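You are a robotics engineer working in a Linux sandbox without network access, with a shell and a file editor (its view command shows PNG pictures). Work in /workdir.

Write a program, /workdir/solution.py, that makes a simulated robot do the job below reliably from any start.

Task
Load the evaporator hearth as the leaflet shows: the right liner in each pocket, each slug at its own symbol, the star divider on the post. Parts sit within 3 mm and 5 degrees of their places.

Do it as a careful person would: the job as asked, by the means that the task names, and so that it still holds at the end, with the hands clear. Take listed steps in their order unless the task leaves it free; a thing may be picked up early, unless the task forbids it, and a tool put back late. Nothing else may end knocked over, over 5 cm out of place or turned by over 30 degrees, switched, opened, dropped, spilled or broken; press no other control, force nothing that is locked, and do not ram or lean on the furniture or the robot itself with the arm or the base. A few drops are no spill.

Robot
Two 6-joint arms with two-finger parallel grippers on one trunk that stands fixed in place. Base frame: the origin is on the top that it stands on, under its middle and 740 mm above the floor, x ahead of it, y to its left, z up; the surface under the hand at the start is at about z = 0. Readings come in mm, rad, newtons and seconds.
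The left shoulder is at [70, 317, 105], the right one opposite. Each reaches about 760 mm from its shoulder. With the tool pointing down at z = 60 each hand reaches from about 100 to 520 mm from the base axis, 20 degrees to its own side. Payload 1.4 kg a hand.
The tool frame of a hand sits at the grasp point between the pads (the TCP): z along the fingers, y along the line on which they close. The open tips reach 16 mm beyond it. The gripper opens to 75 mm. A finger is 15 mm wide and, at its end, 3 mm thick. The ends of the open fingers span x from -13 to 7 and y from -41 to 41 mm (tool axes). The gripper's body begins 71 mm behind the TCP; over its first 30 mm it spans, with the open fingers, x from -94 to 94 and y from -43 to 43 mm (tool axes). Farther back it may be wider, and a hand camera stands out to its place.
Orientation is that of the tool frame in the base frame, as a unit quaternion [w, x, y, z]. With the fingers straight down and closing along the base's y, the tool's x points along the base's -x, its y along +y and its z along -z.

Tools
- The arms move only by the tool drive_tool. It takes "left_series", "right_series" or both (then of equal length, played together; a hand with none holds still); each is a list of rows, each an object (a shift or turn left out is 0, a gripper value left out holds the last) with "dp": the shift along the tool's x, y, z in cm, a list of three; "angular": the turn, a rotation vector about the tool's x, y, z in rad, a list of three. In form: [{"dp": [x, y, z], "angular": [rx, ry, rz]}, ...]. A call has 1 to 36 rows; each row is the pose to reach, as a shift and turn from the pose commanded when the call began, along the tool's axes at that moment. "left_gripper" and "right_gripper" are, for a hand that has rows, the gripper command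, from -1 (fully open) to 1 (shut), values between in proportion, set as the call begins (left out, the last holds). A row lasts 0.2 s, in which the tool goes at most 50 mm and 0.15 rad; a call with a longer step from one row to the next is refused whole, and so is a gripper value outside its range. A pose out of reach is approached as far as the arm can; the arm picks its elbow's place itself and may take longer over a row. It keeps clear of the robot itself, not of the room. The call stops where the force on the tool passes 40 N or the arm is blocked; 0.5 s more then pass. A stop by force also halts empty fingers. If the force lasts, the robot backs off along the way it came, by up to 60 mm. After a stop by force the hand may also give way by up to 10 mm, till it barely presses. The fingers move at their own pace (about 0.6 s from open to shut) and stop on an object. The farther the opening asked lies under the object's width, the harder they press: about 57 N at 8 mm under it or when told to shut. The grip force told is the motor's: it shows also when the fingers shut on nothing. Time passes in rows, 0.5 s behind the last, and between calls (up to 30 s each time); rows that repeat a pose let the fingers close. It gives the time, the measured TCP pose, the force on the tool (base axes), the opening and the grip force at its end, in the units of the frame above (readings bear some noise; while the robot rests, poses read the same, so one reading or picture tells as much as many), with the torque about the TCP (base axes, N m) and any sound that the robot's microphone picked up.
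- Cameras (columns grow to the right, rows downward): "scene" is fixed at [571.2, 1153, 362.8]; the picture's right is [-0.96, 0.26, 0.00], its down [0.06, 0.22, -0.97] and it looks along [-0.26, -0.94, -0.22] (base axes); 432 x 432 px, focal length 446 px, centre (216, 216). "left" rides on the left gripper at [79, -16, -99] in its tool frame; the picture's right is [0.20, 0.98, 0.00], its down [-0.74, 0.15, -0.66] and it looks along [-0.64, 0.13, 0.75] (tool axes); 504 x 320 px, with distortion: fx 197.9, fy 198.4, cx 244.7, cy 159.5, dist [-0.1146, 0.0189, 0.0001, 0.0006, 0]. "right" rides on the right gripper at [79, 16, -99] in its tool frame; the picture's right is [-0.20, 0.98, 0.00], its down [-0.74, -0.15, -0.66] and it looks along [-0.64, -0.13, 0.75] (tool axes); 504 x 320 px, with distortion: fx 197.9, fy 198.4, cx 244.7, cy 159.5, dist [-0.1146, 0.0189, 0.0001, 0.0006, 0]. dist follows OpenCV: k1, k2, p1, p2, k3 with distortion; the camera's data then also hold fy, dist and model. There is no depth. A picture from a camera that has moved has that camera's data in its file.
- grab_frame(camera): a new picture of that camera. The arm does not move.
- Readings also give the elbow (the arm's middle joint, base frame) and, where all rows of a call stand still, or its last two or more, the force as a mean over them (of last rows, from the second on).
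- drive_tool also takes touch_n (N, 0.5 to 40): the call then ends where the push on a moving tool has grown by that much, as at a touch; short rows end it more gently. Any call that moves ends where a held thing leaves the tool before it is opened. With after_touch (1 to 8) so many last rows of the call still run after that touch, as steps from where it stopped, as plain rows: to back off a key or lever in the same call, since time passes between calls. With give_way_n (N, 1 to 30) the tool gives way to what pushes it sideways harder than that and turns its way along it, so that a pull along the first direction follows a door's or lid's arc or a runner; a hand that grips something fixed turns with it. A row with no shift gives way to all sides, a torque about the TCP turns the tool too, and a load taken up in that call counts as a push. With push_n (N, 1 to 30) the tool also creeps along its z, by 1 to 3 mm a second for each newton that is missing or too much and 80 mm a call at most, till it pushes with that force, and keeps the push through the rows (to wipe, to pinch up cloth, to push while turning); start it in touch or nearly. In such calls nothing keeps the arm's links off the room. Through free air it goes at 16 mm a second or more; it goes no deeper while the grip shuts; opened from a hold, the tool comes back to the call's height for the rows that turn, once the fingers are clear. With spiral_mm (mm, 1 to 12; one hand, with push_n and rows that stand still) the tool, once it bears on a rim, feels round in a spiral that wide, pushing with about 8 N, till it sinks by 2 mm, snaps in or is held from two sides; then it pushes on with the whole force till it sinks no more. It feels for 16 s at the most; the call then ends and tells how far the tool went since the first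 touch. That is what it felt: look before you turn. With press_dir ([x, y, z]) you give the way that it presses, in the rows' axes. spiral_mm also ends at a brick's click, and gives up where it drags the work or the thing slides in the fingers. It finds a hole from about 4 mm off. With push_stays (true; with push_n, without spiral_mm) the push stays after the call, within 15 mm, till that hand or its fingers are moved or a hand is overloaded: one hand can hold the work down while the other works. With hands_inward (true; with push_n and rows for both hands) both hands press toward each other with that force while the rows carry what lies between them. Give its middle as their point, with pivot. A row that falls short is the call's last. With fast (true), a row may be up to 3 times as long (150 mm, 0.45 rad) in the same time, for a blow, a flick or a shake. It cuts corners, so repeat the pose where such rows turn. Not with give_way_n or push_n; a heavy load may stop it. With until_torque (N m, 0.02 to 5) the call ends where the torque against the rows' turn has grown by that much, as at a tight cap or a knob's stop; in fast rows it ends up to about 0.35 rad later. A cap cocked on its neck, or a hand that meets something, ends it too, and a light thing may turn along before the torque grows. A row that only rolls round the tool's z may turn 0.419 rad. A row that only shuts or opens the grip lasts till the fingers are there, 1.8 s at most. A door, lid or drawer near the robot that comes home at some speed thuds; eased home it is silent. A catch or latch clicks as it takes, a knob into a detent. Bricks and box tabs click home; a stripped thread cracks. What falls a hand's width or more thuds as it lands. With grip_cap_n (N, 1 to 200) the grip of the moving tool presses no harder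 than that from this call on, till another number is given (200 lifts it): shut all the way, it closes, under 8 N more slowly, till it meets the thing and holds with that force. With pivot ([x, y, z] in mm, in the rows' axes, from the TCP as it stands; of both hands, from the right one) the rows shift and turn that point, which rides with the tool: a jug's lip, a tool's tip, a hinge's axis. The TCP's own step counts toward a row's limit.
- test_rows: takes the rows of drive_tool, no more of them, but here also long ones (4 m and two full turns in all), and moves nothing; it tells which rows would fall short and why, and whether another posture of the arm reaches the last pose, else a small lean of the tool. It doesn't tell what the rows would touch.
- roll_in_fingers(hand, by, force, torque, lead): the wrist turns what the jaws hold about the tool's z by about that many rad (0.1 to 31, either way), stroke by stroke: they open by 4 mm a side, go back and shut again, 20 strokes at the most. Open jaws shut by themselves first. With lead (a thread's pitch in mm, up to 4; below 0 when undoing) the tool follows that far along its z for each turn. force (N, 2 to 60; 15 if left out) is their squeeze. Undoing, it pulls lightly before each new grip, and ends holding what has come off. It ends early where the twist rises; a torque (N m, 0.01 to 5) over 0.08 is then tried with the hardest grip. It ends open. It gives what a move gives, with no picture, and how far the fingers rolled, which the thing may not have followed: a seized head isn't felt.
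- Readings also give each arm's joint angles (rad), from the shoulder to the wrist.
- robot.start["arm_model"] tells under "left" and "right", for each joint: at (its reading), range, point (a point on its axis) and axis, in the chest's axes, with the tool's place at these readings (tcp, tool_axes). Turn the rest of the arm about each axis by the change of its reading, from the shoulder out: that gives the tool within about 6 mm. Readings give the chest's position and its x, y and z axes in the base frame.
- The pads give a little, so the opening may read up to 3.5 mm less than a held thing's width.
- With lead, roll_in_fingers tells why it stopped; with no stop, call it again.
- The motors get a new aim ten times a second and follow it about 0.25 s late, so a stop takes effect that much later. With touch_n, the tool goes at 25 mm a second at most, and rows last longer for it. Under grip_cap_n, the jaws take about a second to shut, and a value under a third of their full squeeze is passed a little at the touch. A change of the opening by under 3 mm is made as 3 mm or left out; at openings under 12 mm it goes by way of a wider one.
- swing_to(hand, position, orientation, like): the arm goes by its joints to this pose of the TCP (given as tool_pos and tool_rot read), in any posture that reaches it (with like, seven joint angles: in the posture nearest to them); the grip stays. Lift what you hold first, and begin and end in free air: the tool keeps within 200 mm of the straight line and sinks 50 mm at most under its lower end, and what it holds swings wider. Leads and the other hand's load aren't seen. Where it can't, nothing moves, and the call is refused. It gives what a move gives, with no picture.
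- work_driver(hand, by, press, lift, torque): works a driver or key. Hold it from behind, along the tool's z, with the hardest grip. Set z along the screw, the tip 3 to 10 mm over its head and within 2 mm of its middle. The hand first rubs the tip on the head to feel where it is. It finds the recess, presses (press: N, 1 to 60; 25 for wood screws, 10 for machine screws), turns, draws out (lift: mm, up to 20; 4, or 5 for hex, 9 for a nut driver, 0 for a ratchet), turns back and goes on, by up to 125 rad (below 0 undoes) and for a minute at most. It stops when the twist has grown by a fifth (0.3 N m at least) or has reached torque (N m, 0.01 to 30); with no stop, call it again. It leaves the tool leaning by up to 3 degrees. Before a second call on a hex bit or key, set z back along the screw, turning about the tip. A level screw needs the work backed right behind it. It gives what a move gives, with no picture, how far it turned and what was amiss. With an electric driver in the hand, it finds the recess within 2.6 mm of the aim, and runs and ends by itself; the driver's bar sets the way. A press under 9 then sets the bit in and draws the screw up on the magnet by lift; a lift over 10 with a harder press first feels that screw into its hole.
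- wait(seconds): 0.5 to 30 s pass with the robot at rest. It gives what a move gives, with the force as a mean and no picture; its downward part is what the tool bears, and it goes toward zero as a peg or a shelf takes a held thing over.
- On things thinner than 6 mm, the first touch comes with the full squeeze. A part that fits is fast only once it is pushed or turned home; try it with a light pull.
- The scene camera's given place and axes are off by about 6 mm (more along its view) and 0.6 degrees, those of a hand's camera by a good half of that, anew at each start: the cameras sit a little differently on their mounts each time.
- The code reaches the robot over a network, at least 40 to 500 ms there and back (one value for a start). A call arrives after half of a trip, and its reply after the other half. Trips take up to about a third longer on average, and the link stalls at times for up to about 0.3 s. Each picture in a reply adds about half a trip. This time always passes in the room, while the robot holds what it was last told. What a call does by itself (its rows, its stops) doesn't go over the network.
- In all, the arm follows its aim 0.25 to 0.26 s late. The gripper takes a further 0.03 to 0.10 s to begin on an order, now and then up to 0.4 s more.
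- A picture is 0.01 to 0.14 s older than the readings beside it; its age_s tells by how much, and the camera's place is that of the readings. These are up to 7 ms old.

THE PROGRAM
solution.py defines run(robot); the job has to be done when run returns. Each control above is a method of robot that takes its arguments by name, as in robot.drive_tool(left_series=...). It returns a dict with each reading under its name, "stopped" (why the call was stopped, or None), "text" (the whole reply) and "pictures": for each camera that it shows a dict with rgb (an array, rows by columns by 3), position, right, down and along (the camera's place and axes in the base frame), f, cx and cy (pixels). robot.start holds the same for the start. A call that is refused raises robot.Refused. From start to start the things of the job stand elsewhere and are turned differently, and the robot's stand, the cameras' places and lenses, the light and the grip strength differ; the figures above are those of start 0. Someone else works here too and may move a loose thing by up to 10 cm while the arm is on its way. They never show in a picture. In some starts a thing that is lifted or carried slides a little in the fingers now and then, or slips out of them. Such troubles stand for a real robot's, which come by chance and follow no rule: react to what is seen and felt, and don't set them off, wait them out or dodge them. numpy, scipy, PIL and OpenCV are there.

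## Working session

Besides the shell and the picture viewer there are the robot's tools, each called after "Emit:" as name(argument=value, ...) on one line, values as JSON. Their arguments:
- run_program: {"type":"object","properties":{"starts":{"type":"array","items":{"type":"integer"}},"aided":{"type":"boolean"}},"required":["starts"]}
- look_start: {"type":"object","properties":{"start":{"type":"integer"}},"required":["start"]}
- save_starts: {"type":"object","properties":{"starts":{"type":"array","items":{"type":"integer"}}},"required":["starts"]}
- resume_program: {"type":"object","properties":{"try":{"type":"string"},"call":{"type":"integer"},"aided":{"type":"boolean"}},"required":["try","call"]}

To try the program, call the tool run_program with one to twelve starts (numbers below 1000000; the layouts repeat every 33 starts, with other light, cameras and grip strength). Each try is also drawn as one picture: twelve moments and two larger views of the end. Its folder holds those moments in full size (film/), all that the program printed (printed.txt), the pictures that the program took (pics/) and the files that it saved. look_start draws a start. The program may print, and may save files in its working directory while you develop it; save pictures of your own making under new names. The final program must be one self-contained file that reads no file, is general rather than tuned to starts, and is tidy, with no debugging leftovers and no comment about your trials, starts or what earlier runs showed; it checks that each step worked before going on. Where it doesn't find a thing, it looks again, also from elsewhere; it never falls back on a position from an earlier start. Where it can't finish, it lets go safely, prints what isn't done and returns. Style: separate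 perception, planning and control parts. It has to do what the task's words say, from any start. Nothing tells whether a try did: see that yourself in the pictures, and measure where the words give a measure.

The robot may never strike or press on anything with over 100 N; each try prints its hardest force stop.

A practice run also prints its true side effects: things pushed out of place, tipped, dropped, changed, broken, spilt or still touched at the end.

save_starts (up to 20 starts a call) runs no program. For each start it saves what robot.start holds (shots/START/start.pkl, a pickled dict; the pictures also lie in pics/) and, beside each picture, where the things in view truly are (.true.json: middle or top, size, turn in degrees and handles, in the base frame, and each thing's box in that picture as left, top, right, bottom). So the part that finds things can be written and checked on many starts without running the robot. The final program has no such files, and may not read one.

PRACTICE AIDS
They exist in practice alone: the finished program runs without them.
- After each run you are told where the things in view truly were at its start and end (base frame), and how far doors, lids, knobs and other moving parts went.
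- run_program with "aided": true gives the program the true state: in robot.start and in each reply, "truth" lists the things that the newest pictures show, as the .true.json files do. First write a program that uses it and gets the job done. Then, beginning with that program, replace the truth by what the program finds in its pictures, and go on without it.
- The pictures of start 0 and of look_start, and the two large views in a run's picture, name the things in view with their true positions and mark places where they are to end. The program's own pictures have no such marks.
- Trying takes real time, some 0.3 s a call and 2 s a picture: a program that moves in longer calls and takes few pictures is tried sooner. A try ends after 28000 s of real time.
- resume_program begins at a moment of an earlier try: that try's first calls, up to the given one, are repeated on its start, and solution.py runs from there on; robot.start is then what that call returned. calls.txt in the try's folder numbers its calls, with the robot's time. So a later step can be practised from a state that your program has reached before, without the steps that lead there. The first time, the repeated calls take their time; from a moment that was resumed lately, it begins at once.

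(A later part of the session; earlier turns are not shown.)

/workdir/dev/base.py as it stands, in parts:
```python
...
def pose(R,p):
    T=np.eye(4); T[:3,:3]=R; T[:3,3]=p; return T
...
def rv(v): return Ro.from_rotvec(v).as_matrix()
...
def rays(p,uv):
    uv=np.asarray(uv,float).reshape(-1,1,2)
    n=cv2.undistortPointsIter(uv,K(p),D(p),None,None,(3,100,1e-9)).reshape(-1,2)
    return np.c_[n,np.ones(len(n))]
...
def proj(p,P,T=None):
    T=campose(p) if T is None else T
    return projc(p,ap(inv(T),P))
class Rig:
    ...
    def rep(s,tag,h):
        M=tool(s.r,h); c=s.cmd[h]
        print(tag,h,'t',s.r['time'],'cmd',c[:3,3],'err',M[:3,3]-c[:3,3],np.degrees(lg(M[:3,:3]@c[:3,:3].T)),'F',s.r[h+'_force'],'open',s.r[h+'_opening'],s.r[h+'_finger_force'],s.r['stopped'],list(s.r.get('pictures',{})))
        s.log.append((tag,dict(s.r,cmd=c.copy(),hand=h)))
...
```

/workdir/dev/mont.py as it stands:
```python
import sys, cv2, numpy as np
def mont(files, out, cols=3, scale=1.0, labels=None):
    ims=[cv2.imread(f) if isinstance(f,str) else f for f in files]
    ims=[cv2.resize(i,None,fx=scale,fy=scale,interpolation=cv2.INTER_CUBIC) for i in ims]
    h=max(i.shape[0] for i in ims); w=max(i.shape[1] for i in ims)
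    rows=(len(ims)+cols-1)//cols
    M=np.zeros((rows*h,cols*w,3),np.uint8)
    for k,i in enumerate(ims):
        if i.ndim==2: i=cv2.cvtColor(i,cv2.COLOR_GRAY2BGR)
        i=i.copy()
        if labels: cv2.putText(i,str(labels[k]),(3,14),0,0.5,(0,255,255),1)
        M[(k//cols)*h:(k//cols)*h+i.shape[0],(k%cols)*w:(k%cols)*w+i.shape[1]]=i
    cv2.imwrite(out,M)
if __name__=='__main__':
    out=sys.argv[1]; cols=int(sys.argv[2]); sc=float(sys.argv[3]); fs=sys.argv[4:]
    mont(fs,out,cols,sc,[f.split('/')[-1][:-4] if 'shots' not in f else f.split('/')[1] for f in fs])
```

```bash
cd /workdir; R=runs/006_start11; cat $R/printed.txt | sed 's/open.*//' | tr -d '\n' | sed 's/\(move\|swing\|wait\|AX\|UP\|DOWN\)/\n\1/g' | cut -c1-200; python3 dev/mont.py view/a.png 4 1 $(ls $R/pics/*.png | tail -n +4)
```

```text
swing left t 1.0 cmd [380. 300. 130.] err [-4.3 -3.5  3. ] [-0.71  1.4   0.17] F [4.1, -0.3, 3.4]    dq [ 0.31  0.43 -1.19  2.24 -0.62  0.59] 
wait left t 2.6 cmd [380. 300. 130.] err [ 0.6 -3.2  1.3] [-0.71  0.24  0.17] F [2.4, -0.3, 2.6]    dq [ 0.19  0.31 -0.78  0.74 -0.62  0.53] 
wait left t 4.3 cmd [380. 300. 130.] err [ 0.6 -3.2  1.3] [-0.71  0.24  0.17] F [3.3, -0.5, 2.7]    dq [ 0.19  0.31 -0.78  0.74 -0.62  0.53] 
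wait left t 5.9 cmd [380. 300. 130.] err [ 0.6 -3.2  1.3] [-0.71  0.24  0.17] F [3.6, -0.3, 3.3]    dq [ 0.19  0.31 -0.78  0.74 -0.62  0.53] 
move left t 7.0 cmd [380. 300.  90.] err [-3.2 -3.   2.9] [-0.7   0.94  0.17] F [0.8, -0.6, 2.0]    dq [ 0.19  0.08 -0.76  1.65 -0.62  0.54] 
wait left t 8.7 cmd [380. 300.  90.] err [ 0.8 -2.9  2.8] [-0.71  0.02  0.17] F [2.1, 0.1, 2.1]    dq [ 0.14  0.08 -0.76  0.67 -0.62  0.53] 
wait left t 10.3 cmd [380. 300.  90.] err [ 0.8 -2.9  2.8] [-0.71  0.02  0.17] F [2.5, -0.4, 1.9]    dq [ 0.14  0.08 -0.76  0.67 -0.62  0.53] 
move left t 11.9 cmd [380. 300.  90.] err [ 0.8 -2.9  2.8] [-0.71  0.02  0.17] F [1.9, -0.9, 2.3]    dq [ 0.14  0.08 -0.76  0.67 -0.62  0.53] 
move left t 13.6 cmd [380. 300.  90.] err [ 0.8 -2.9  2.8] [-0.71  0.02  0.17] F [1.9, -0.8, 2.1]    dq [ 0.14  0.08 -0.76  0.67 -0.62  0.53] 
move left t 15.2 cmd [380. 300.  90.] err [ 0.8 -2.9  2.8] [-0.71  0.02  0.17] F [2.2, -0.6, 1.7]    dq [ 0.14  0.08 -0.76  0.67 -0.62  0.53] 
UP hold
move left t 17.5 cmd [380. 300. 130.] err [-0.3 -2.7 -5.2] [-0.7   0.48  0.17] F [-2.6, 0.4, -2.3]    dq [ 0.14  0.43  0.59 -0.45 -0.62  0.54] 
DOWN hold
move left t 19.7 cmd [380. 300.  90.] err [ 0.1 -2.8  2.5] [-0.71  0.24  0.17] F [2.1, -1.3, 1.0]    dq [ 0.19  0.08 -0.64  0.78 -0.62  0.53] 
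UP slow
move left t 22.4 cmd [380. 300. 130.] err [-0.5 -2.8 -6.1] [-0.7   0.6   0.17] F [-3.1, -0.8, -2.8]    dq [ 0.14  0.31  0.93 -0.68 -0.62  0.42] 
DOWN slow
move left t 25.1 cmd [380. 300.  90.] err [-0.5 -2.8  2.7] [-0.71  0.24  0.17] F [2.0, -0.2, 2.2]    dq [ 0.19  0.08 -0.64  0.84 -0.62  0.53] 
AX 0 1
move left t 25.9 cmd [381.5 300.   90. ] err [-0.9 -2.7  2.4] [-0.71  0.13  0.17] F [0.4, -0.5, 1.3]    dq [ 0.14 -0.25 -0.25  0.6  -0.62  0.53] 
move left t 26.8 cmd [383. 300.  90.] err [-2.4 -2.8  2.3] [-0.71  0.13  0.17] F [-0.8, -0.4, 0.7]    dq [ 0.14 -0.57  0.14  0.53 -0.62  0.54] 
move left t 27.6 cmd [384.5 300.   90. ] err [-3.8 -2.7  2.1] [-0.71  0.13  0.17] F [-4.5, -0.6, -0.7]    dq [ 0.14 -0.89  0.53  0.47 -0.62  0.54] 
move left t 28.5 cmd [386. 300.  90.] err [-5.5 -2.8  0.5] [-0.71  0.36  0.17] F [-5.1, -1.0, -1.3]    dq [ 0.2  -0.93  0.93  0.39 -0.62  0.54] 
move left t 29.4 cmd [387.5 300.   90. ] err [-6.5 -2.8 -0.1] [-0.7   0.48  0.17] F [-6.5, -1.1, -2.3]    dq [ 0.14 -1.03  1.21  0.32 -0.62  0.53] 
move left t 30.2 cmd [389. 300.  90.] err [-6.4 -2.8 -0.8] [-0.7   0.48  0.17] F [-6.4, -1.2, -2.5]    dq [ 0.14 -0.95  1.22  0.24 -0.62  0.53] 
AX 0 -1
move left t 31.1 cmd [387.5 300.   90. ] err [-4.1 -2.9  0. ] [-0.71  0.36  0.17] F [-4.9, 0.2, -0.6]    dq [ 0.2  -0.63  0.71  0.31 -0.62  0.53] 
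move left t 31.9 cmd [386. 300.  90.] err [-2.6 -2.8  0.1] [-0.71  0.36  0.17] F [-1.0, -1.0, 0.4]    dq [ 0.19 -0.3   0.31  0.38 -0.62  0.53] 
move left t 32.8 cmd [384.5 300.   90. ] err [-1.2 -2.9  0.2] [-0.71  0.36  0.17] F [1.3, 0.4, 0.7]    dq [ 0.19  0.02 -0.09  0.46 -0.62  0.53] 
move left t 33.6 cmd [383. 300.  90.] err [ 0.3 -2.7  0.3] [-0.71  0.24  0.17] F [2.8, -0.7, 1.6]    dq [ 0.14  0.34 -0.48  0.53 -0.62  0.53] 
move left t 34.5 cmd [381.5 300.   90. ] err [ 1.3 -2.9  0.1] [-0.71  0.36  0.17] F [4.6, -1.1, 0.5]    dq [ 0.14  0.55 -0.76  0.6  -0.62  0.53] 
move left t 35.4 cmd [380. 300.  90.] err [ 0.1 -3.  -2.2] [-0.7   0.94  0.17] F [5.2, -1.1, 1.3]    dq [ 0.19  0.88 -0.64  0.66 -0.62  0.53] 
AX 1 1
move left t 36.2 cmd [380.  301.5  90. ] err [ 0.4 -3.7 -1.9] [-0.7   0.94  0.17] F [5.2, -1.1, 1.2]    dq [ 0.39  0.88 -0.64  0.67 -0.57  0.67] 
move left t 37.1 cmd [380. 303.  90.] err [ 0.3 -3.6 -2.2] [-0.6   0.94  0.29] F [5.4, -0.5, 2.2]    dq [ 0.36  0.88 -0.64  0.66 -0.54  0.69] 
move left t 37.9 cmd [380.  304.5  90. ] err [ 0.2 -4.2 -2.4] [-0.6   0.94  0.29] F [5.7, -1.5, 2.2]    dq [ 0.51  0.87 -0.64  0.56 -0.48  0.78] 
move left t 38.8 cmd [380. 306.  90.] err [ 0.2 -3.7 -2.3] [-0.49  0.94  0.3 ] F [4.9, -0.5, 1.7]    dq [ 0.36  0.87 -0.57  0.55 -0.45  0.74] 
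move left t 39.7 cmd [380.  307.5  90. ] err [ 0.3 -2.6 -2.3] [-0.49  0.94  0.3 ] F [4.0, -0.9, 0.9]    dq [ 0.22  0.86 -0.56  0.55 -0.4   0.59] 
move left t 40.5 cmd [380. 309.  90.] err [ 0.  -2.7 -2.5] [-0.48  0.94  0.19] F [3.6, -1.0, 0.9]    dq [ 0.24  0.85 -0.55  0.54 -0.36  0.56] 
AX 1 -1
move left t 41.4 cmd [380.  307.5  90. ] err [ 0.  -1.4 -2.4] [-0.36  0.94  0.2 ] F [4.1, -0.5, 0.7]    dq [-0.01  0.86 -0.56  0.55 -0.4   0.31] 
move left t 42.3 cmd [380. 306.  90.] err [ 0.1 -0.7 -2.5] [-0.35  0.94  0.08] F [5.2, -0.6, 1.1]    dq [-0.04  0.87 -0.57  0.55 -0.44  0.11] 
move left t 43.1 cmd [380.  304.5  90. ] err [ 0.1  0.3 -2.5] [-0.35  0.94  0.08] F [5.4, 1.0, 1.2]    dq [-0.18  0.87 -0.58  0.56 -0.48 -0.14] 
move left t 44.0 cmd [380. 303.  90.] err [ 0.3  1.2 -2.6] [-0.35  0.94  0.08] F [5.1, 1.2, 1.7]    dq [-0.43  0.88 -0.59  0.56 -0.52 -0.39] 
move left t 44.8 cmd [380.  301.5  90. ] err [ 0.2  0.4 -2.5] [-0.45  0.94 -0.15] F [6.1, 0.2, 1.2]    dq [-0.29  0.88 -0.59  0.56 -0.57 -0.3 ] 
move left t 45.8 cmd [380. 300.  90.] err [-0.1  0.3 -2.5] [-0.46  0.94 -0.04] F [5.4, 0.6, 1.6]    dq [-0.26  0.88 -0.59  0.56 -0.61 -0.27] 
AX 2 1
move left t 46.6 cmd [380.  300.   91.5] err [-0.1  0.1 -4. ] [-0.46  0.94 -0.04] F [3.6, 0.9, -0.7]    dq [-0.26  0.92 -0.3   0.23 -0.61 -0.27] 
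move left t 47.5 cmd [380. 300.  93.] err [-0.1  0.2 -5.5] [-0.46  0.94 -0.04] F [1.3, 0.9, -1.6]    dq [-0.26  0.96 -0.   -0.11 -0.61 -0.27] 
move left t 48.4 cmd [380.  300.   94.5] err [-0.1  0.3 -6.9] [-0.46  0.94 -0.04] F [1.2, 0.3, -1.8]    dq [-0.26  0.99  0.31 -0.45 -0.62 -0.27] 
move left t 49.2 cmd [380. 300.  96.] err [-1.1  0.  -8.4] [-0.46  1.17 -0.04] F [1.0, -0.6, -1.8]    dq [-0.26  1.02  0.62 -0.5  -0.62 -0.27] 
move left t 50.1 cmd [380.  300.   97.5] err [ -2.2   0.2 -10.1] [-0.46  1.4  -0.04] F [0.8, 1.0, -2.8]    dq [-0.26  1.05  0.92 -0.6  -0.62 -0.27] 
move left t 51.0 cmd [380. 300.  99.] err [-1.7  0.3 -9.4] [-0.46  1.4  -0.04] F [-1.0, 0.5, -2.9]    dq [-0.26  1.08  0.77 -0.42 -0.62 -0.27] 
AX 2 -1
move left t 51.8 cmd [380.  300.   97.5] err [-2.   0.3 -8. ] [-0.46  1.51 -0.04] F [1.0, 0.2, -1.7]    dq [-0.26  1.05  0.46 -0.09 -0.62 -0.27] 
move left t 52.7 cmd [380. 300.  96.] err [-1.9  0.3 -6.5] [-0.46  1.51 -0.04] F [1.9, 1.3, -0.7]    dq [-0.26  1.02  0.16  0.25 -0.62 -0.27] 
move left t 53.7 cmd [380.  300.   94.5] err [-1.9  0.5 -5.1] [-0.46  1.51 -0.04] F [2.3, 0.2, -0.1]    dq [-0.26  0.99 -0.09  0.58 -0.62 -0.27] 
move left t 54.5 cmd [380. 300.  93.] err [-1.5  0.3 -3.6] [-0.46  1.4  -0.04] F [3.9, 1.2, 0.4]    dq [-0.26  0.95 -0.39  0.81 -0.62 -0.27] 
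move left t 55.4 cmd [380.  300.   91.5] err [ 0.3  0.4 -2.2] [-0.46  0.94 -0.04] F [5.1, 0.2, 2.4]    dq [-0.26  0.92 -0.69  0.63 -0.61 -0.27] 
move left t 56.2 cmd [380. 300.  90.] err [ 0.4  0.3 -1.4] [-0.46  0.94 -0.04] F [5.5, 2.0, 1.4]    dq [-0.26  0.88 -0.87  0.79 -0.61 -0.27] 
move left t 58.1 cmd [380. 300. 200.] err [-3.6 -0.5  0.9] [-0.11  1.33 -0.3 ] F [2.2, 2.1, 4.1]    dq [-0.08  0.24 -1.15  2.22 -0.36 -0.15] 
move left t 60.3 cmd [380. 300. 200.] err [-1.  -0.3  1.7] [ 0.05  0.61 -0.1 ] F [2.3, 1.3, 2.8]    dq [ 0.15  0.25 -0.98  1.24  0.04 -0.09] 
move left t 62.6 cmd [380. 300. 200.] err [-1.  -0.2  1.7] [ 0.1   0.61 -0.21] F [2.2, 0.6, 3.8]    dq [ 0.04  0.25 -0.98  1.24 -0.07 -0.15] 
move left t 64.9 cmd [380. 300. 200.] err [-1.  -0.1  1.7] [ 0.1   0.61 -0.21] F [2.7, 0.2, 3.1]    dq [ 0.04  0.25 -0.98  1.24 -0.07 -0.15] 
move left t 67.4 cmd [380. 300. 200.] err [-1.   0.   1.7] [ 0.05  0.61 -0.1 ] F [3.3, -0.8, 3.4]    dq [ 0.04  0.25 -0.98  1.24 -0.07 -0.15] 
swing right t 68.7 cmd [ 330. -330.  200.] err [-6.3  3.9 -0.4] [0.12 1.69 1.64] F [1.4, 0.8, 3.6] 
move right t 70.9 cmd [ 330. -330.  200.] err [-0.7  2.6  2.4] [-0.09  0.06  0.97] F [0.2, 0.3, 1.2]    dq [ 0.32 -0.02 -0.65  0.77 -0.64 -0.52] 
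move right t 73.2 cmd [ 330. -330.  200.] err [-0.7  2.6  2.4] [-0.03  0.06  1.13] F [0.6, 1.2, 1.5]    dq [ 0.32 -0.02 -0.65  0.77 -0.64 -0.64] 
move right t 75.5 cmd [ 330. -330.  200.] err [-0.7  2.6  2.4] [-0.03  0.06  1.13] F [0.2, 1.3, 2.3]    dq [ 0.32 -0.02 -0.65  0.77 -0.64 -0.64] 
move right t 78.3 cmd [ 330. -150.  130.] err [ 6.3 -5.1  4.4] [-0.34 -2.81 -1.71] F [-4.9, -2.8, -1.1]    dq [-0.63 -1.65  0.74 -1.47  1.67  1.04] 
move left t 80.4 cmd [330. 100. 190.] err [ 1.   2.8 -2. ] [-0.41 -0.68  1.16] F [-2.6, 2.7, -4.9]    dq [-0.22 -0.98  1.49 -1.42  0.66  0.63] 
move left t 82.7 cmd [300. -20. 180.] err [1.8 6.2 0.5] [1.24 1.31 1.73] F [1.0, 1.3, 2.4]    dq [-0.28 -0.55 -1.06  3.1   1.27  0.64] 
move right t 84.7 cmd [ 330. -150.  130.] err [6.3 1.1 6.8] [-0.11 -3.45 12.98] F [-0.8, 1.7, 3.5]    dq [  1.86  -0.81  -0.96  -1.35   1.27 -11.21] 
move right t 86.6 cmd [ 330. -150.  130.] err [ 2.4  1.1 -2.3] [-0.61 -0.07  2.46] F [4.8, 3.9, 2.7]    dq [ 0.54  1.07 -0.93  0.05  0.58 -1.96] 
move right t 91.1 cmd [ 330. -150.  130.] err [ 15.4 -14.9   0.9] [ -3.01  -4.79 -12.92] F [9.0, 1.5, 2.8]    dq [-2.    1.06 -0.93 -1.77  5.39 10.82] 
move right t 98.0 cmd [ 330. -150.  130.] err [ 32.2 -23.4   3.2] [ -4.72  -9.61 -14.65] F [9.3, -1.5, -1.5]    dq [-2.92  0.95 -0.65 -4.68  9.69 11.51] 
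move right t 101.8 cmd [ 300. -300.  130.] err [ 2.1 -0.4 -0.9] [-0.46  0.69  1.38] F [5.8, 1.7, 2.3]    dq [ 0.38  1.   -0.75  0.46  0.41 -0.99] 
move left t 104.5 cmd [380.  70. 160.] err [ 4.1 -7.5  1.5] [-2.05 -1.55 -1.17] F [-6.3, 4.5, -4.6]    dq [ 0.27 -0.85  1.   -2.62 -0.91 -0.76] 
move left t 105.8 cmd [390.  70. 110.] err [-3.5 -2.4 -1.4] [-0.35  0.46 -0.07] F [-6.6, 5.0, -5.5]    dq [ 0.32 -0.34  0.87 -0.32 -0.5   0.31] 
move left t 107.0 cmd [350.  90. 100.] err [-2.3  1.9 -4.5] [ 0.52  1.64 -0.17] F [5.1, -2.9, 2.4]    dq [-0.2   1.   -0.26  0.94 -0.62 -0.49] 
move left t 108.9 cmd [350.  90. 100.] err [-5.9  4.4 -4.2] [ 1.43  2.61 -0.06] F [3.9, -1.9, 1.6]    dq [-0.19  0.91 -0.88  2.89 -0.37  0.05] 
move left t 111.4 cmd [450. 300. 100.] err [-4.  -1.7 -0.5] [ 0.26 -0.13 -0.52] F [-4.8, -0.4, -1.5]    dq [ 0.42 -1.    1.14 -0.26  0.19 -0.16] 
move left t 112.8 cmd [480. 300.  60.] err [-9.  -1.2 -5.4] [ 0.24  3.06 -0.27] F [2.6, 0.5, 1.2]    dq [ 0.31  0.18 -0.8   3.69  0.2  -0.1 ] 
move left t 114.9 cmd [500. 310.  60.] err [10.1 -1.6  4.1] [ 0.22 -3.33  0.13] F [-7.9, 0.2, -1.0]    dq [ 0.3  -1.21  1.   -3.12  0.23  0.34] 
move left t 117.2 cmd [350. 200. 140.] err [ 7.5  0.4 -0.5] [-0.09 -0.71 -0.24] F [5.1, -0.4, 2.2]    dq [-0.41  0.79 -0.79 -0.64 -0.05 -0.66] 
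move left t 120.1 cmd [200. -80. 120.] err [ 0.9 -1.3  0.9] [-1.35 -0.22  0.78] F [-3.8, 6.4, -3.4]    dq [-0.13 -1.03  1.29 -1.58 -0.17  0.77] 
move left t 122.0 cmd [200. -80.  60.] err [-3.4  8.5 -6.2] [3.   0.86 0.43] F [-0.3, -5.0, 0.3]    dq [ 0.33  0.57 -0.67  3.34  0.62  0.41] 
move left t 125.0 cmd [350. 200. 140.] err [ 1.9 -2.4 -1. ] [-1.07 -1.46  0.16] F [-4.2, 1.3, -3.2]    dq [ 0.04 -1.15  1.5  -2.07 -0.45  0.37] 
move right t 126.1 cmd [ 310. -275.   80.] err [-4.7 -2.9  5.2] [-0.34  0.23  0.8 ] F [0.5, -1.6, 1.4]    dq [-0.18 -1.01 -0.04  1.42  0.29 -0.98] 
move right t 127.5 cmd [ 330. -275.   90.] err [ 3.   0.3 -3.1] [-0.55 -2.14  0.19] F [-5.7, -0.2, -0.5]    dq [ 0.38 -1.18  1.41 -2.33  0.65  0.4 ] 
move right t 129.8 cmd [ 290. -275.   80.] err [-5.5  0.   0.9] [0.12 1.98 0.86] F [3.1, -1.6, 2.4]    dq [-0.32  0.41 -1.09  2.58 -0.86 -0.79] 
move right t 131.3 cmd [ 290. -275.   75.] err [-5.5 -0.3 -2.5] [-0.19  2.35  0.67] F [1.4, -1.0, 2.3]    dq [-0.52  0.41 -0.92  2.71 -1.16 -0.71] 
move right t 134.3 cmd [ 290. -275.   80.] err [-0.8 -2.8 -2.4] [-1.3  -0.73  1.55] F [-2.9, 1.3, -3.0]    dq [ 0.26 -0.7   0.91 -1.03  0.99 -1.53] 
move right t 138.8 cmd [ 290. -275.   80.] err [ 2.4  2.6 -0.6] [ 1.29  0.3  -2.18] F [4.8, -0.9, 0.8]    dq [-0.53  0.88 -0.8  -0.05 -0.93  1.89] 
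```

View /workdir/runs/006_start11/film.png

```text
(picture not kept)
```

View /workdir/view/a.png

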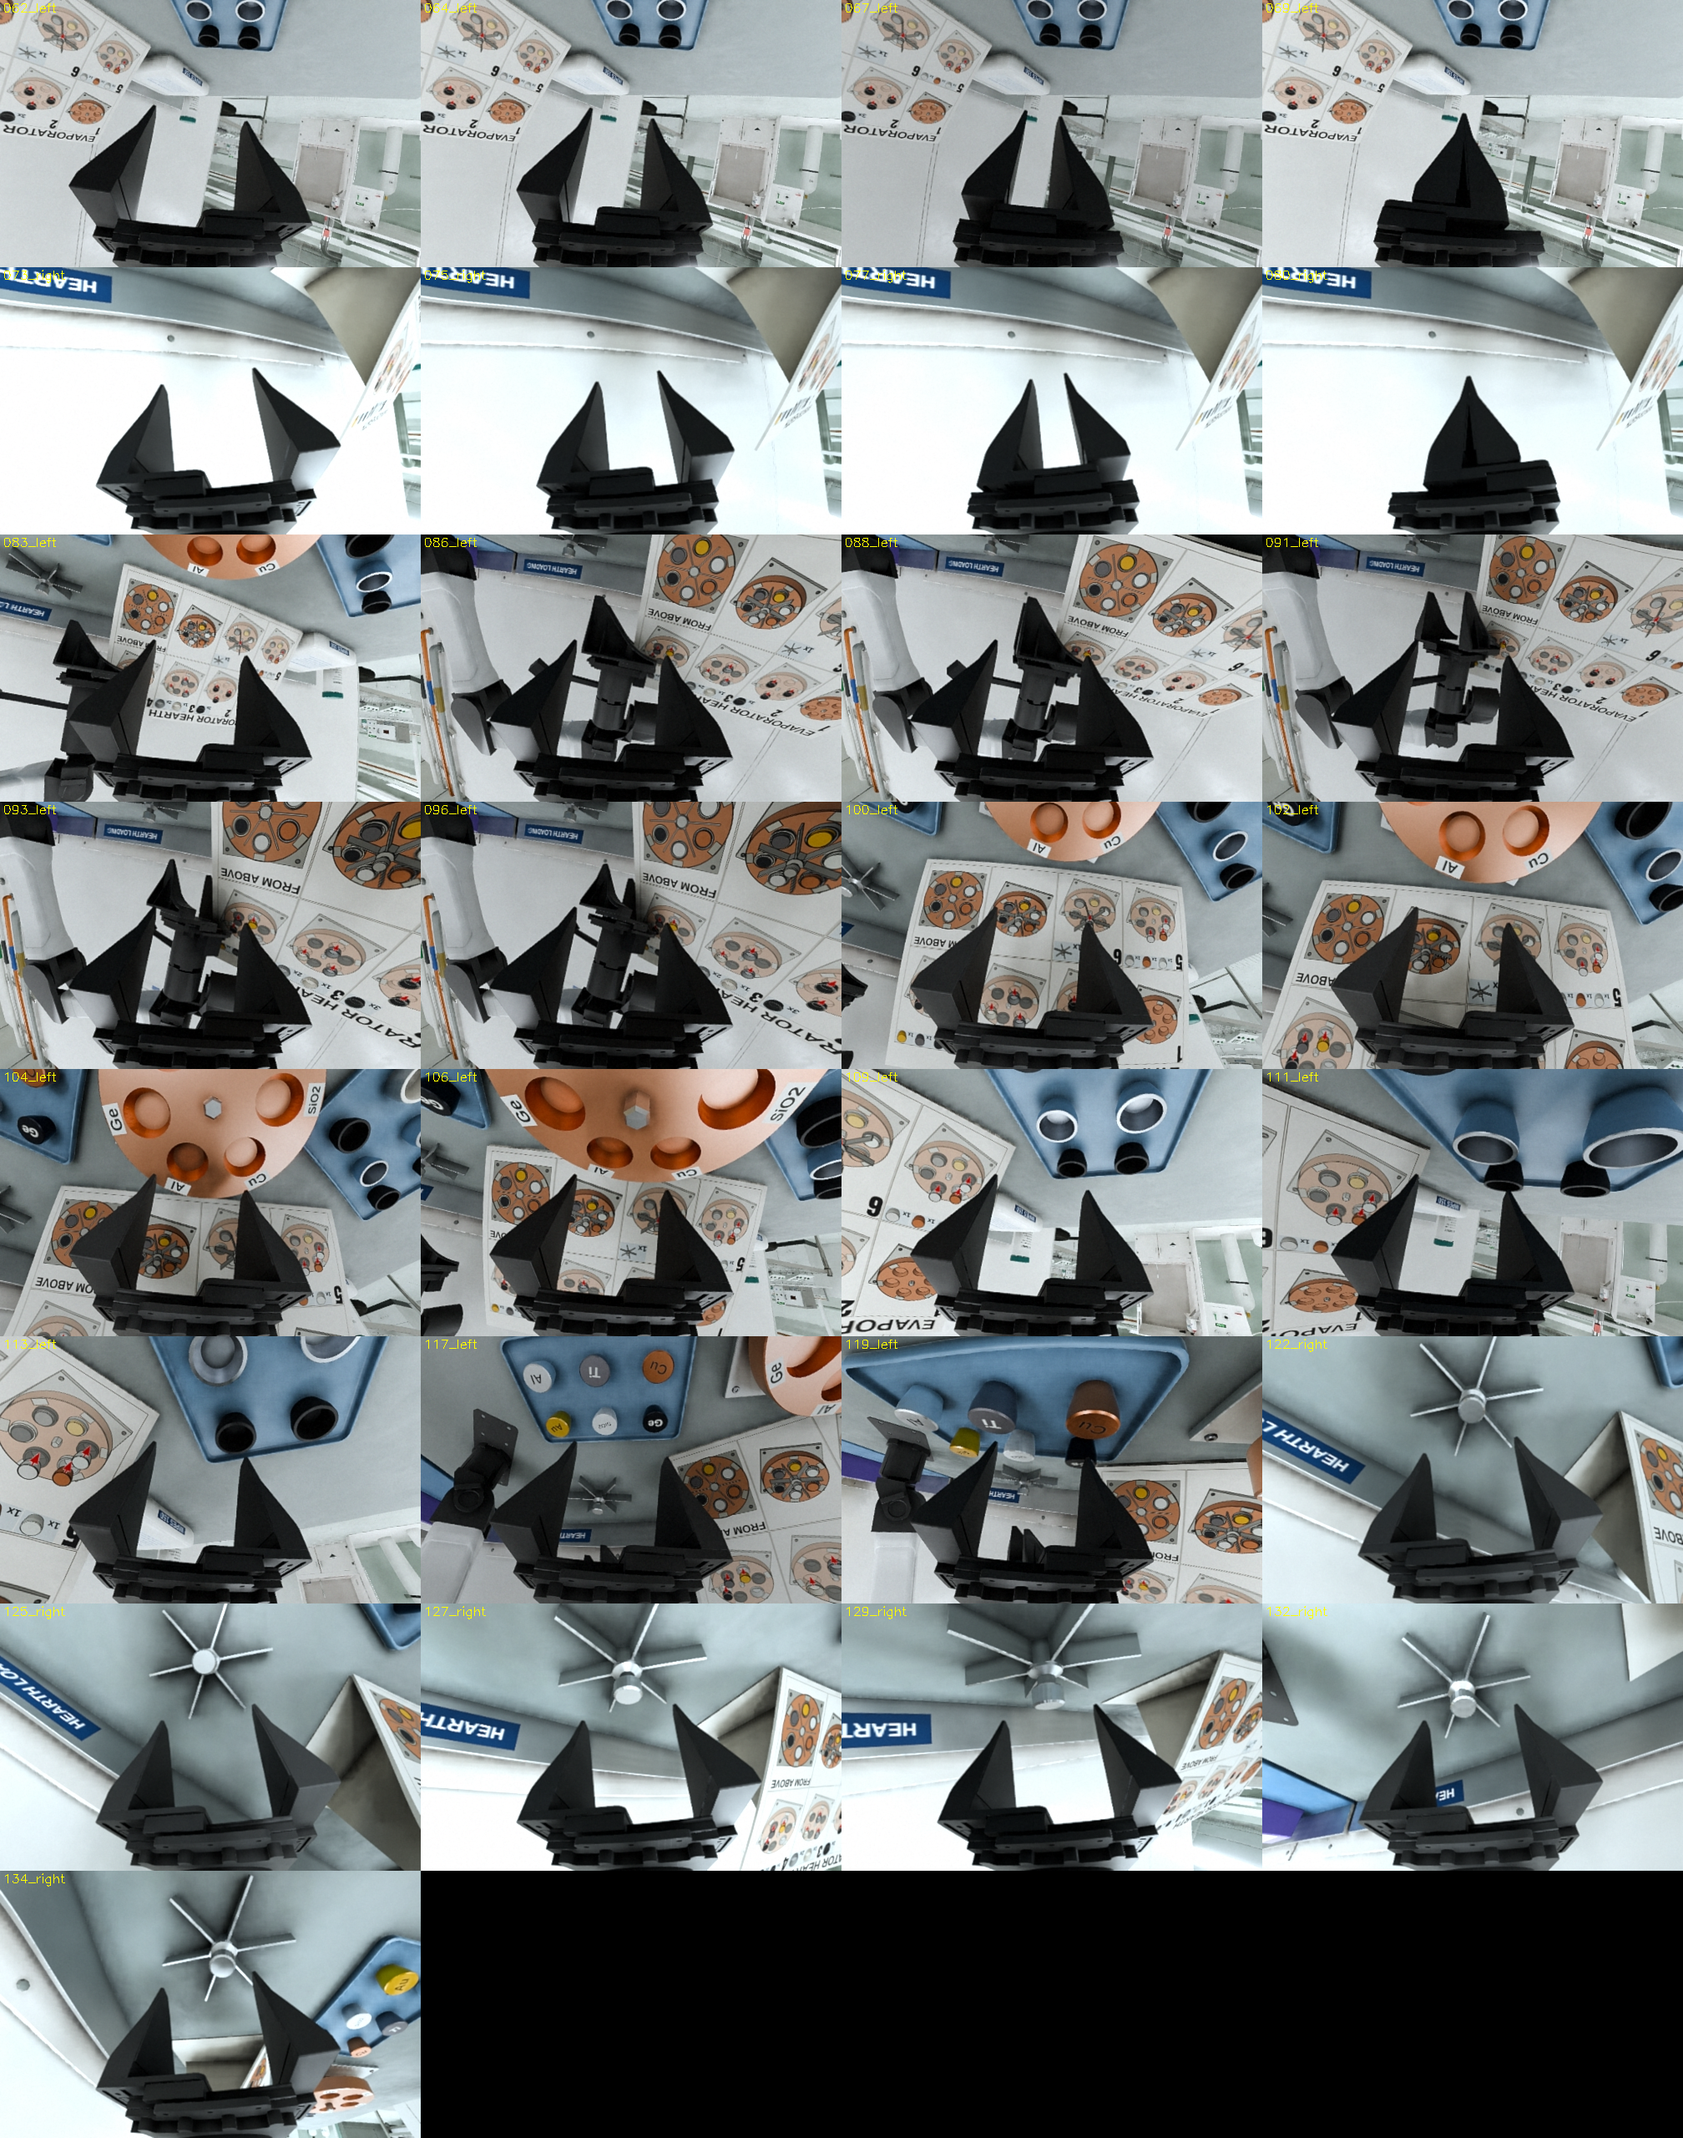

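```bash
cd /workdir; cat > dev/f1.py <<'E'
import sys; sys.path.insert(0,'dev')
from base import *
from mont import mont
L=pickle.load(open('runs/006_start11/log.pkl','rb'))
P=[(r['pictures'][r['cam']],r) for t,r in L if 'cam' in r]
def zoom(p,x0,x1,y0,y1,s,pts=(),grid=20,gam=1.0):
    im=(255*(p['rgb'][y0:y1,x0:x1,::-1]/255.)**gam).astype(np.uint8)
    im=cv2.resize(im,None,fx=s,fy=s,interpolation=cv2.INTER_CUBIC)
    f=lambda u:(int((u[0]-x0+.5)*s),int((u[1]-y0+.5)*s))
    if grid:
      for x in range(-(-x0//grid)*grid,x1,grid):
        cv2.putText(im,str(x),(f((x,0))[0]-8,10),0,0.35,(255,0,0))
        for y in range(-(-y0//grid)*grid,y1,grid):
            cv2.drawMarker(im,f((x,y)),(0,0,255),0,4); cv2.putText(im,str(y),(0,f((0,y))[1]+3),0,0.35,(255,0,0))
    for u in pts:
        if np.abs(u).max()<3000: cv2.circle(im,f(u),1,(0,255,0),-1)
    return im
if __name__=='__main__':
    print([(i,r['cam'],r['last'][r['cam']+'_opening']) for i,(p,r) in enumerate(P)][:8])
    mont([zoom(P[0][0],70,390,110,300,3,gam=.6),zoom(P[4][0],100,420,110,300,3,gam=.6),zoom(P[9][0],160,320,50,150,6,gam=.5),zoom(P[12][0],140,300,50,150,6,gam=.5)],'view/a.png',2)
E
python3 dev/f1.py
```

```text
[(0, 'left', 74.9), (1, 'left', 49.0), (2, 'left', 25.9), (3, 'left', 0.0), (4, 'right', 74.9), (5, 'right', 49.0), (6, 'right', 25.9), (7, 'right', 0.0)]
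```

View /workdir/view/a.png

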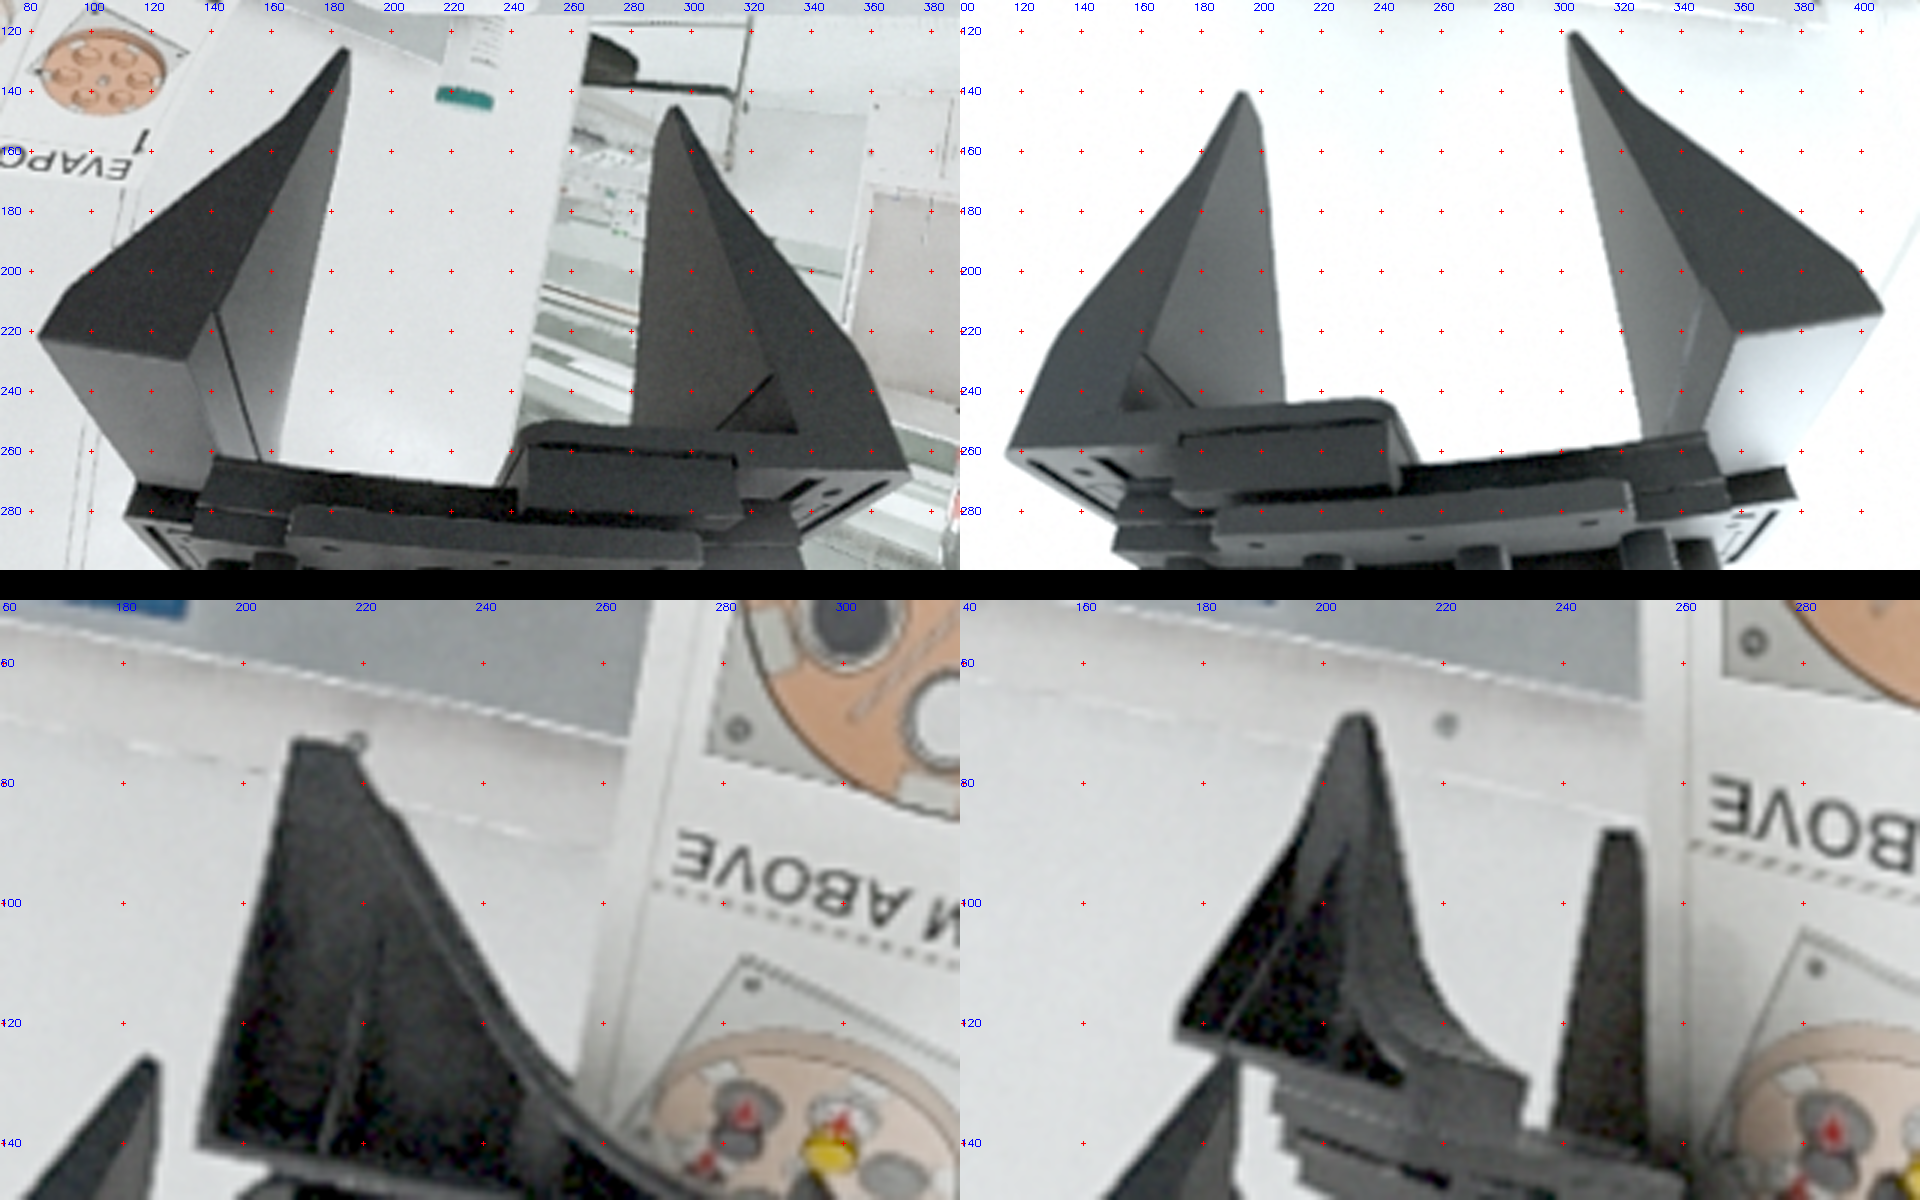

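```bash
cd /workdir; cat > dev/f2.py <<'E'
from f1 import *
from scipy.ndimage import map_coordinates, gaussian_filter
from scipy.sparse import lil_matrix
Rn=Ro.from_matrix(np.c_[[.2025,.9793,0],np.cross([-.643,.133,.7543],[.2025,.9793,0]),[-.643,.133,.7543]]).as_matrix()
Mi=np.diag([1.,-1,1]); MOUNT={'left':pose(Rn,[78.6,-16.1,-99.5]),'right':pose(Mi@Rn@np.diag([-1.,1,1]),[78.6,16.1,-99.5])}
print(np.round(Rn,4).tolist())
V=[(p,r['cam'],r['last'][r['cam']+'_opening'],(11,r['cam'])) for p,r in P[:3]+P[4:7]]
for i in range(35):
    s=pickle.load(open(f'shots/{i}/start.pkl','rb'))
    for h in MOUNT: V.append((s['pictures'][h],h,s[h+'_opening'],(i,h)))
keys=sorted({v[3] for v in V})
def bp(uv,ax,val):
    T=MOUNT['left']; d=rays(P[0][0],[uv])[0]@T[:3,:3].T; return T[:3,3]+d*(val-T[ax,3])/d[ax]
A=[bp((163,258),1,-37.5),bp((186,135),1,-37.5)]+[bp(u,0,7) for u in [(186,126),(183,125),(165,148),(91,208),(82,222)]]
B=[bp((280,248),1,37.5),bp((288,156),1,37.5)]+[bp(u,0,7) for u in [(293,145),(296,145),(311,172),(355,226),(372,266)]]
print(np.array(A)); print(np.array(B))
def verts(g):
    fx,fz,tx,tz,x0,sl,th,ky,kz,sy,sz,ay,az,by,bz=g
    X=lambda z:x0+sl*(z-16)
    c=[[fx,0,fz],[tx,0,tz],[X(tz),0,tz],[X(tz),th,tz],[X(kz),ky,kz],[X(sz),sy,sz]]
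    return np.array(c+[[X(az),ay,az],[-40,ay,az]]),np.array(c+[[X(bz),by,bz],[-20,by,bz]])
N=[14,2,2,5,12,3,5]
def model(g,h,op):
    X=[];Tn=[]
    for sg,W in zip((-1,1),verts(g)):
        sg*= 1 if h=='left' else -1
        W=(W+[0,op/2,0])*[1,sg,1]
        for a,b,n in zip(W[:-1],W[1:],N):
            t=(np.arange(n)+1)/(n+1); X.append(a+(b-a)*t[:,None]); Tn.append(np.tile(sg*(b-a)/np.linalg.norm(b-a),(n,1)))
    return np.concatenate(X),np.concatenate(Tn)
g=np.array([-50,-65,-5,16,7,0,3,7,-5,25,-45,27,-52,27,-68.]); d={k:np.zeros(6) for k in keys}
cam=lambda h,x: MOUNT[h]@pose(rv(x[3:]/100),x[:3])
G=[gaussian_filter((v[0]['rgb'].mean(2)/255.),.6) for v in V]
for rng in [9,9,5,3,2,2]:
    M=[]
    for (p,h,op,k),im in zip(V,G):
        X,t=model(g,h,op); T=cam(h,d[k]); u=proj(p,X,T); n=proj(p,X+.1*t,T)-u; n=np.c_[n[:,1],-n[:,0]]; n/=np.linalg.norm(n,axis=1)[:,None]
        o=np.arange(-rng,rng+.01,.1); I=map_coordinates(im,[u[:,1,None]+n[:,1,None]*o,u[:,0,None]+n[:,0,None]*o],order=3)
        gr=np.gradient(I,axis=1)*10; j=gr.argmax(1); M.append(((gr.max(1)>.04)&(j>0)&(j<len(o)-1),u+n*o[j][:,None],n))
    g0=g.copy()
    def res(v):
        out=[]; C={}
        for (p,h,op,k),(ok,u,n) in zip(V,M):
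            if (h,op) not in C: C[h,op]=model(v[:15],h,op)[0]
            i=15+6*keys.index(k); r=((proj(p,C[h,op],cam(h,v[i:i+6]))-u)*n).sum(1)*ok/.3
            out.append(np.sign(r)*np.sqrt(np.log1p((r*2/rng)**2))*rng/2*(3 if k[0]==11 else 1))
        return np.concatenate(out+[(v[15:].reshape(-1,6)/[2.5,2.5,3,.5,.5,.5]).ravel(),(v[:15]-g0)*np.r_[1,100,np.ones(13)]])
    n1=len(M[0][0]); S=lil_matrix((n1*len(V)+6*len(keys)+15,15+6*len(keys))); S[:,:15]=1
    for a,v in enumerate(V): i=15+6*keys.index(v[3]); S[a*n1:(a+1)*n1,i:i+6]=1
    for a in range(6*len(keys)): S[n1*len(V)+a,15+a]=1
    s=least_squares(res,np.r_[g,np.concatenate([d[k] for k in keys])],jac_sparsity=S,x_scale='jac',max_nfev=25,tr_options=dict(atol=1e-10,btol=1e-10,maxiter=3000))
    g=s.x[:15]; d={k:s.x[15+6*i:21+6*i] for i,k in enumerate(keys)}
    print(g,np.median(np.abs(s.fun[:n1*len(V)]))*.3)
for h in MOUNT:
    a=np.array([d[k] for k in keys if k[1]==h]); print(h,a.mean(0),a.std(0),np.abs(a).max(0),d[11,h],d[3,h])
print(verts(g))
mont([zoom(V[i][0],70,420,110,300,2.5,proj(V[i][0],model(g,V[i][1],V[i][2])[0],cam(V[i][1],d[V[i][3]])),grid=0,gam=.7) for i in (0,5,34,39)],'view/a.png',2)
E
time python3 dev/f2.py
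```

```text
[[0.2025, -0.7386, -0.643], [0.9793, 0.1527, 0.133], [-0.0, -0.6566, 0.7543]]
[[-33.7  -37.5  -58.12]
 [  6.02 -37.5   -0.22]
 [  7.   -39.39   7.97]
 [  7.   -41.44   8.55]
 [  7.   -45.31 -16.3 ]
 [  7.   -62.39 -58.37]
 [  7.   -62.49 -64.68]]
[[-53.82  37.5  -35.92]
 [-12.17  37.5   19.27]
 [  7.    32.06   7.15]
 [  7.    34.37   7.79]
 [  7.    38.64 -17.42]
 [  7.    53.27 -51.77]
 [  7.    53.54 -71.04]]
[-59.14 -65.    -6.13  16.05   7.09  -0.02   2.66   7.02  -8.8   21.58 -46.17  24.27 -54.14  23.1  -67.74] 0.2241140628094319
[-59.9  -65.    -8.29  13.59   5.81  -0.     2.48   7.3  -13.42  22.88 -50.85  26.42 -60.01  22.66 -70.38] 0.19308189145325452
[-60.4  -65.    -7.94  13.7    5.78  -0.01   2.54   7.23 -13.59  22.42 -50.35  25.62 -62.03  22.18 -70.64] 0.1962730390898341
[-61.72 -65.    -7.27  13.3    5.94  -0.     2.58   7.31 -13.63  22.97 -51.08  25.56 -62.54  22.51 -71.16] 0.14279082200564733
[-62.91 -65.    -6.9   13.5    5.94  -0.     2.62   7.37 -13.36  23.03 -50.78  25.58 -62.47  22.71 -70.98] 0.11103073360845095
[-63.28 -65.    -6.87  13.65   5.88  -0.     2.63   7.4  -13.19  23.08 -50.62  25.63 -62.28  22.75 -70.84] 0.09821636472723343
left [ 0.07  0.02 -0.15 -0.19  0.43  0.01] [1.91 1.93 4.8  0.38 0.26 0.29] [3.67 4.54 9.34 1.03 0.99 0.72] [ 2.54 -1.54 -1.34 -0.07  0.5  -0.09] [ 1.05 -1.38 -4.72 -0.72  0.05  0.49]
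right [ 0.36  0.02 -0.23 -0.22 -0.17  0.06] [1.76 1.63 3.87 0.28 0.21 0.24] [5.12 3.64 9.02 0.93 0.58 0.46] [-2.26  1.64 -0.9  -0.26 -0.11  0.46] [-1.29 -1.77 -5.6  -0.44 -0.26 -0.2 ]
(array([[-63.28,   0.  , -65.  ],
       [ -6.87,   0.  ,  13.65],
       [  5.89,   0.  ,  13.65],
       [  5.89,   2.63,  13.65],
       [  5.92,   7.4 , -13.19],
       [  5.96,  23.08, -50.62],
       [  5.97,  25.63, -62.28],
       [-40.  ,  25.63, -62.28]]), array([[-63.28,   0.  , -65.  ],
       [ -6.87,   0.  ,  13.65],
       [  5.89,   0.  ,  13.65],
       [  5.89,   2.63,  13.65],
       [  5.92,   7.4 , -13.19],
       [  5.96,  23.08, -50.62],
       [  5.98,  22.75, -70.84],
       [-20.  ,  22.75, -70.84]]))
real	0m53.206s
user	0m52.597s
sys	0m0.497s
```

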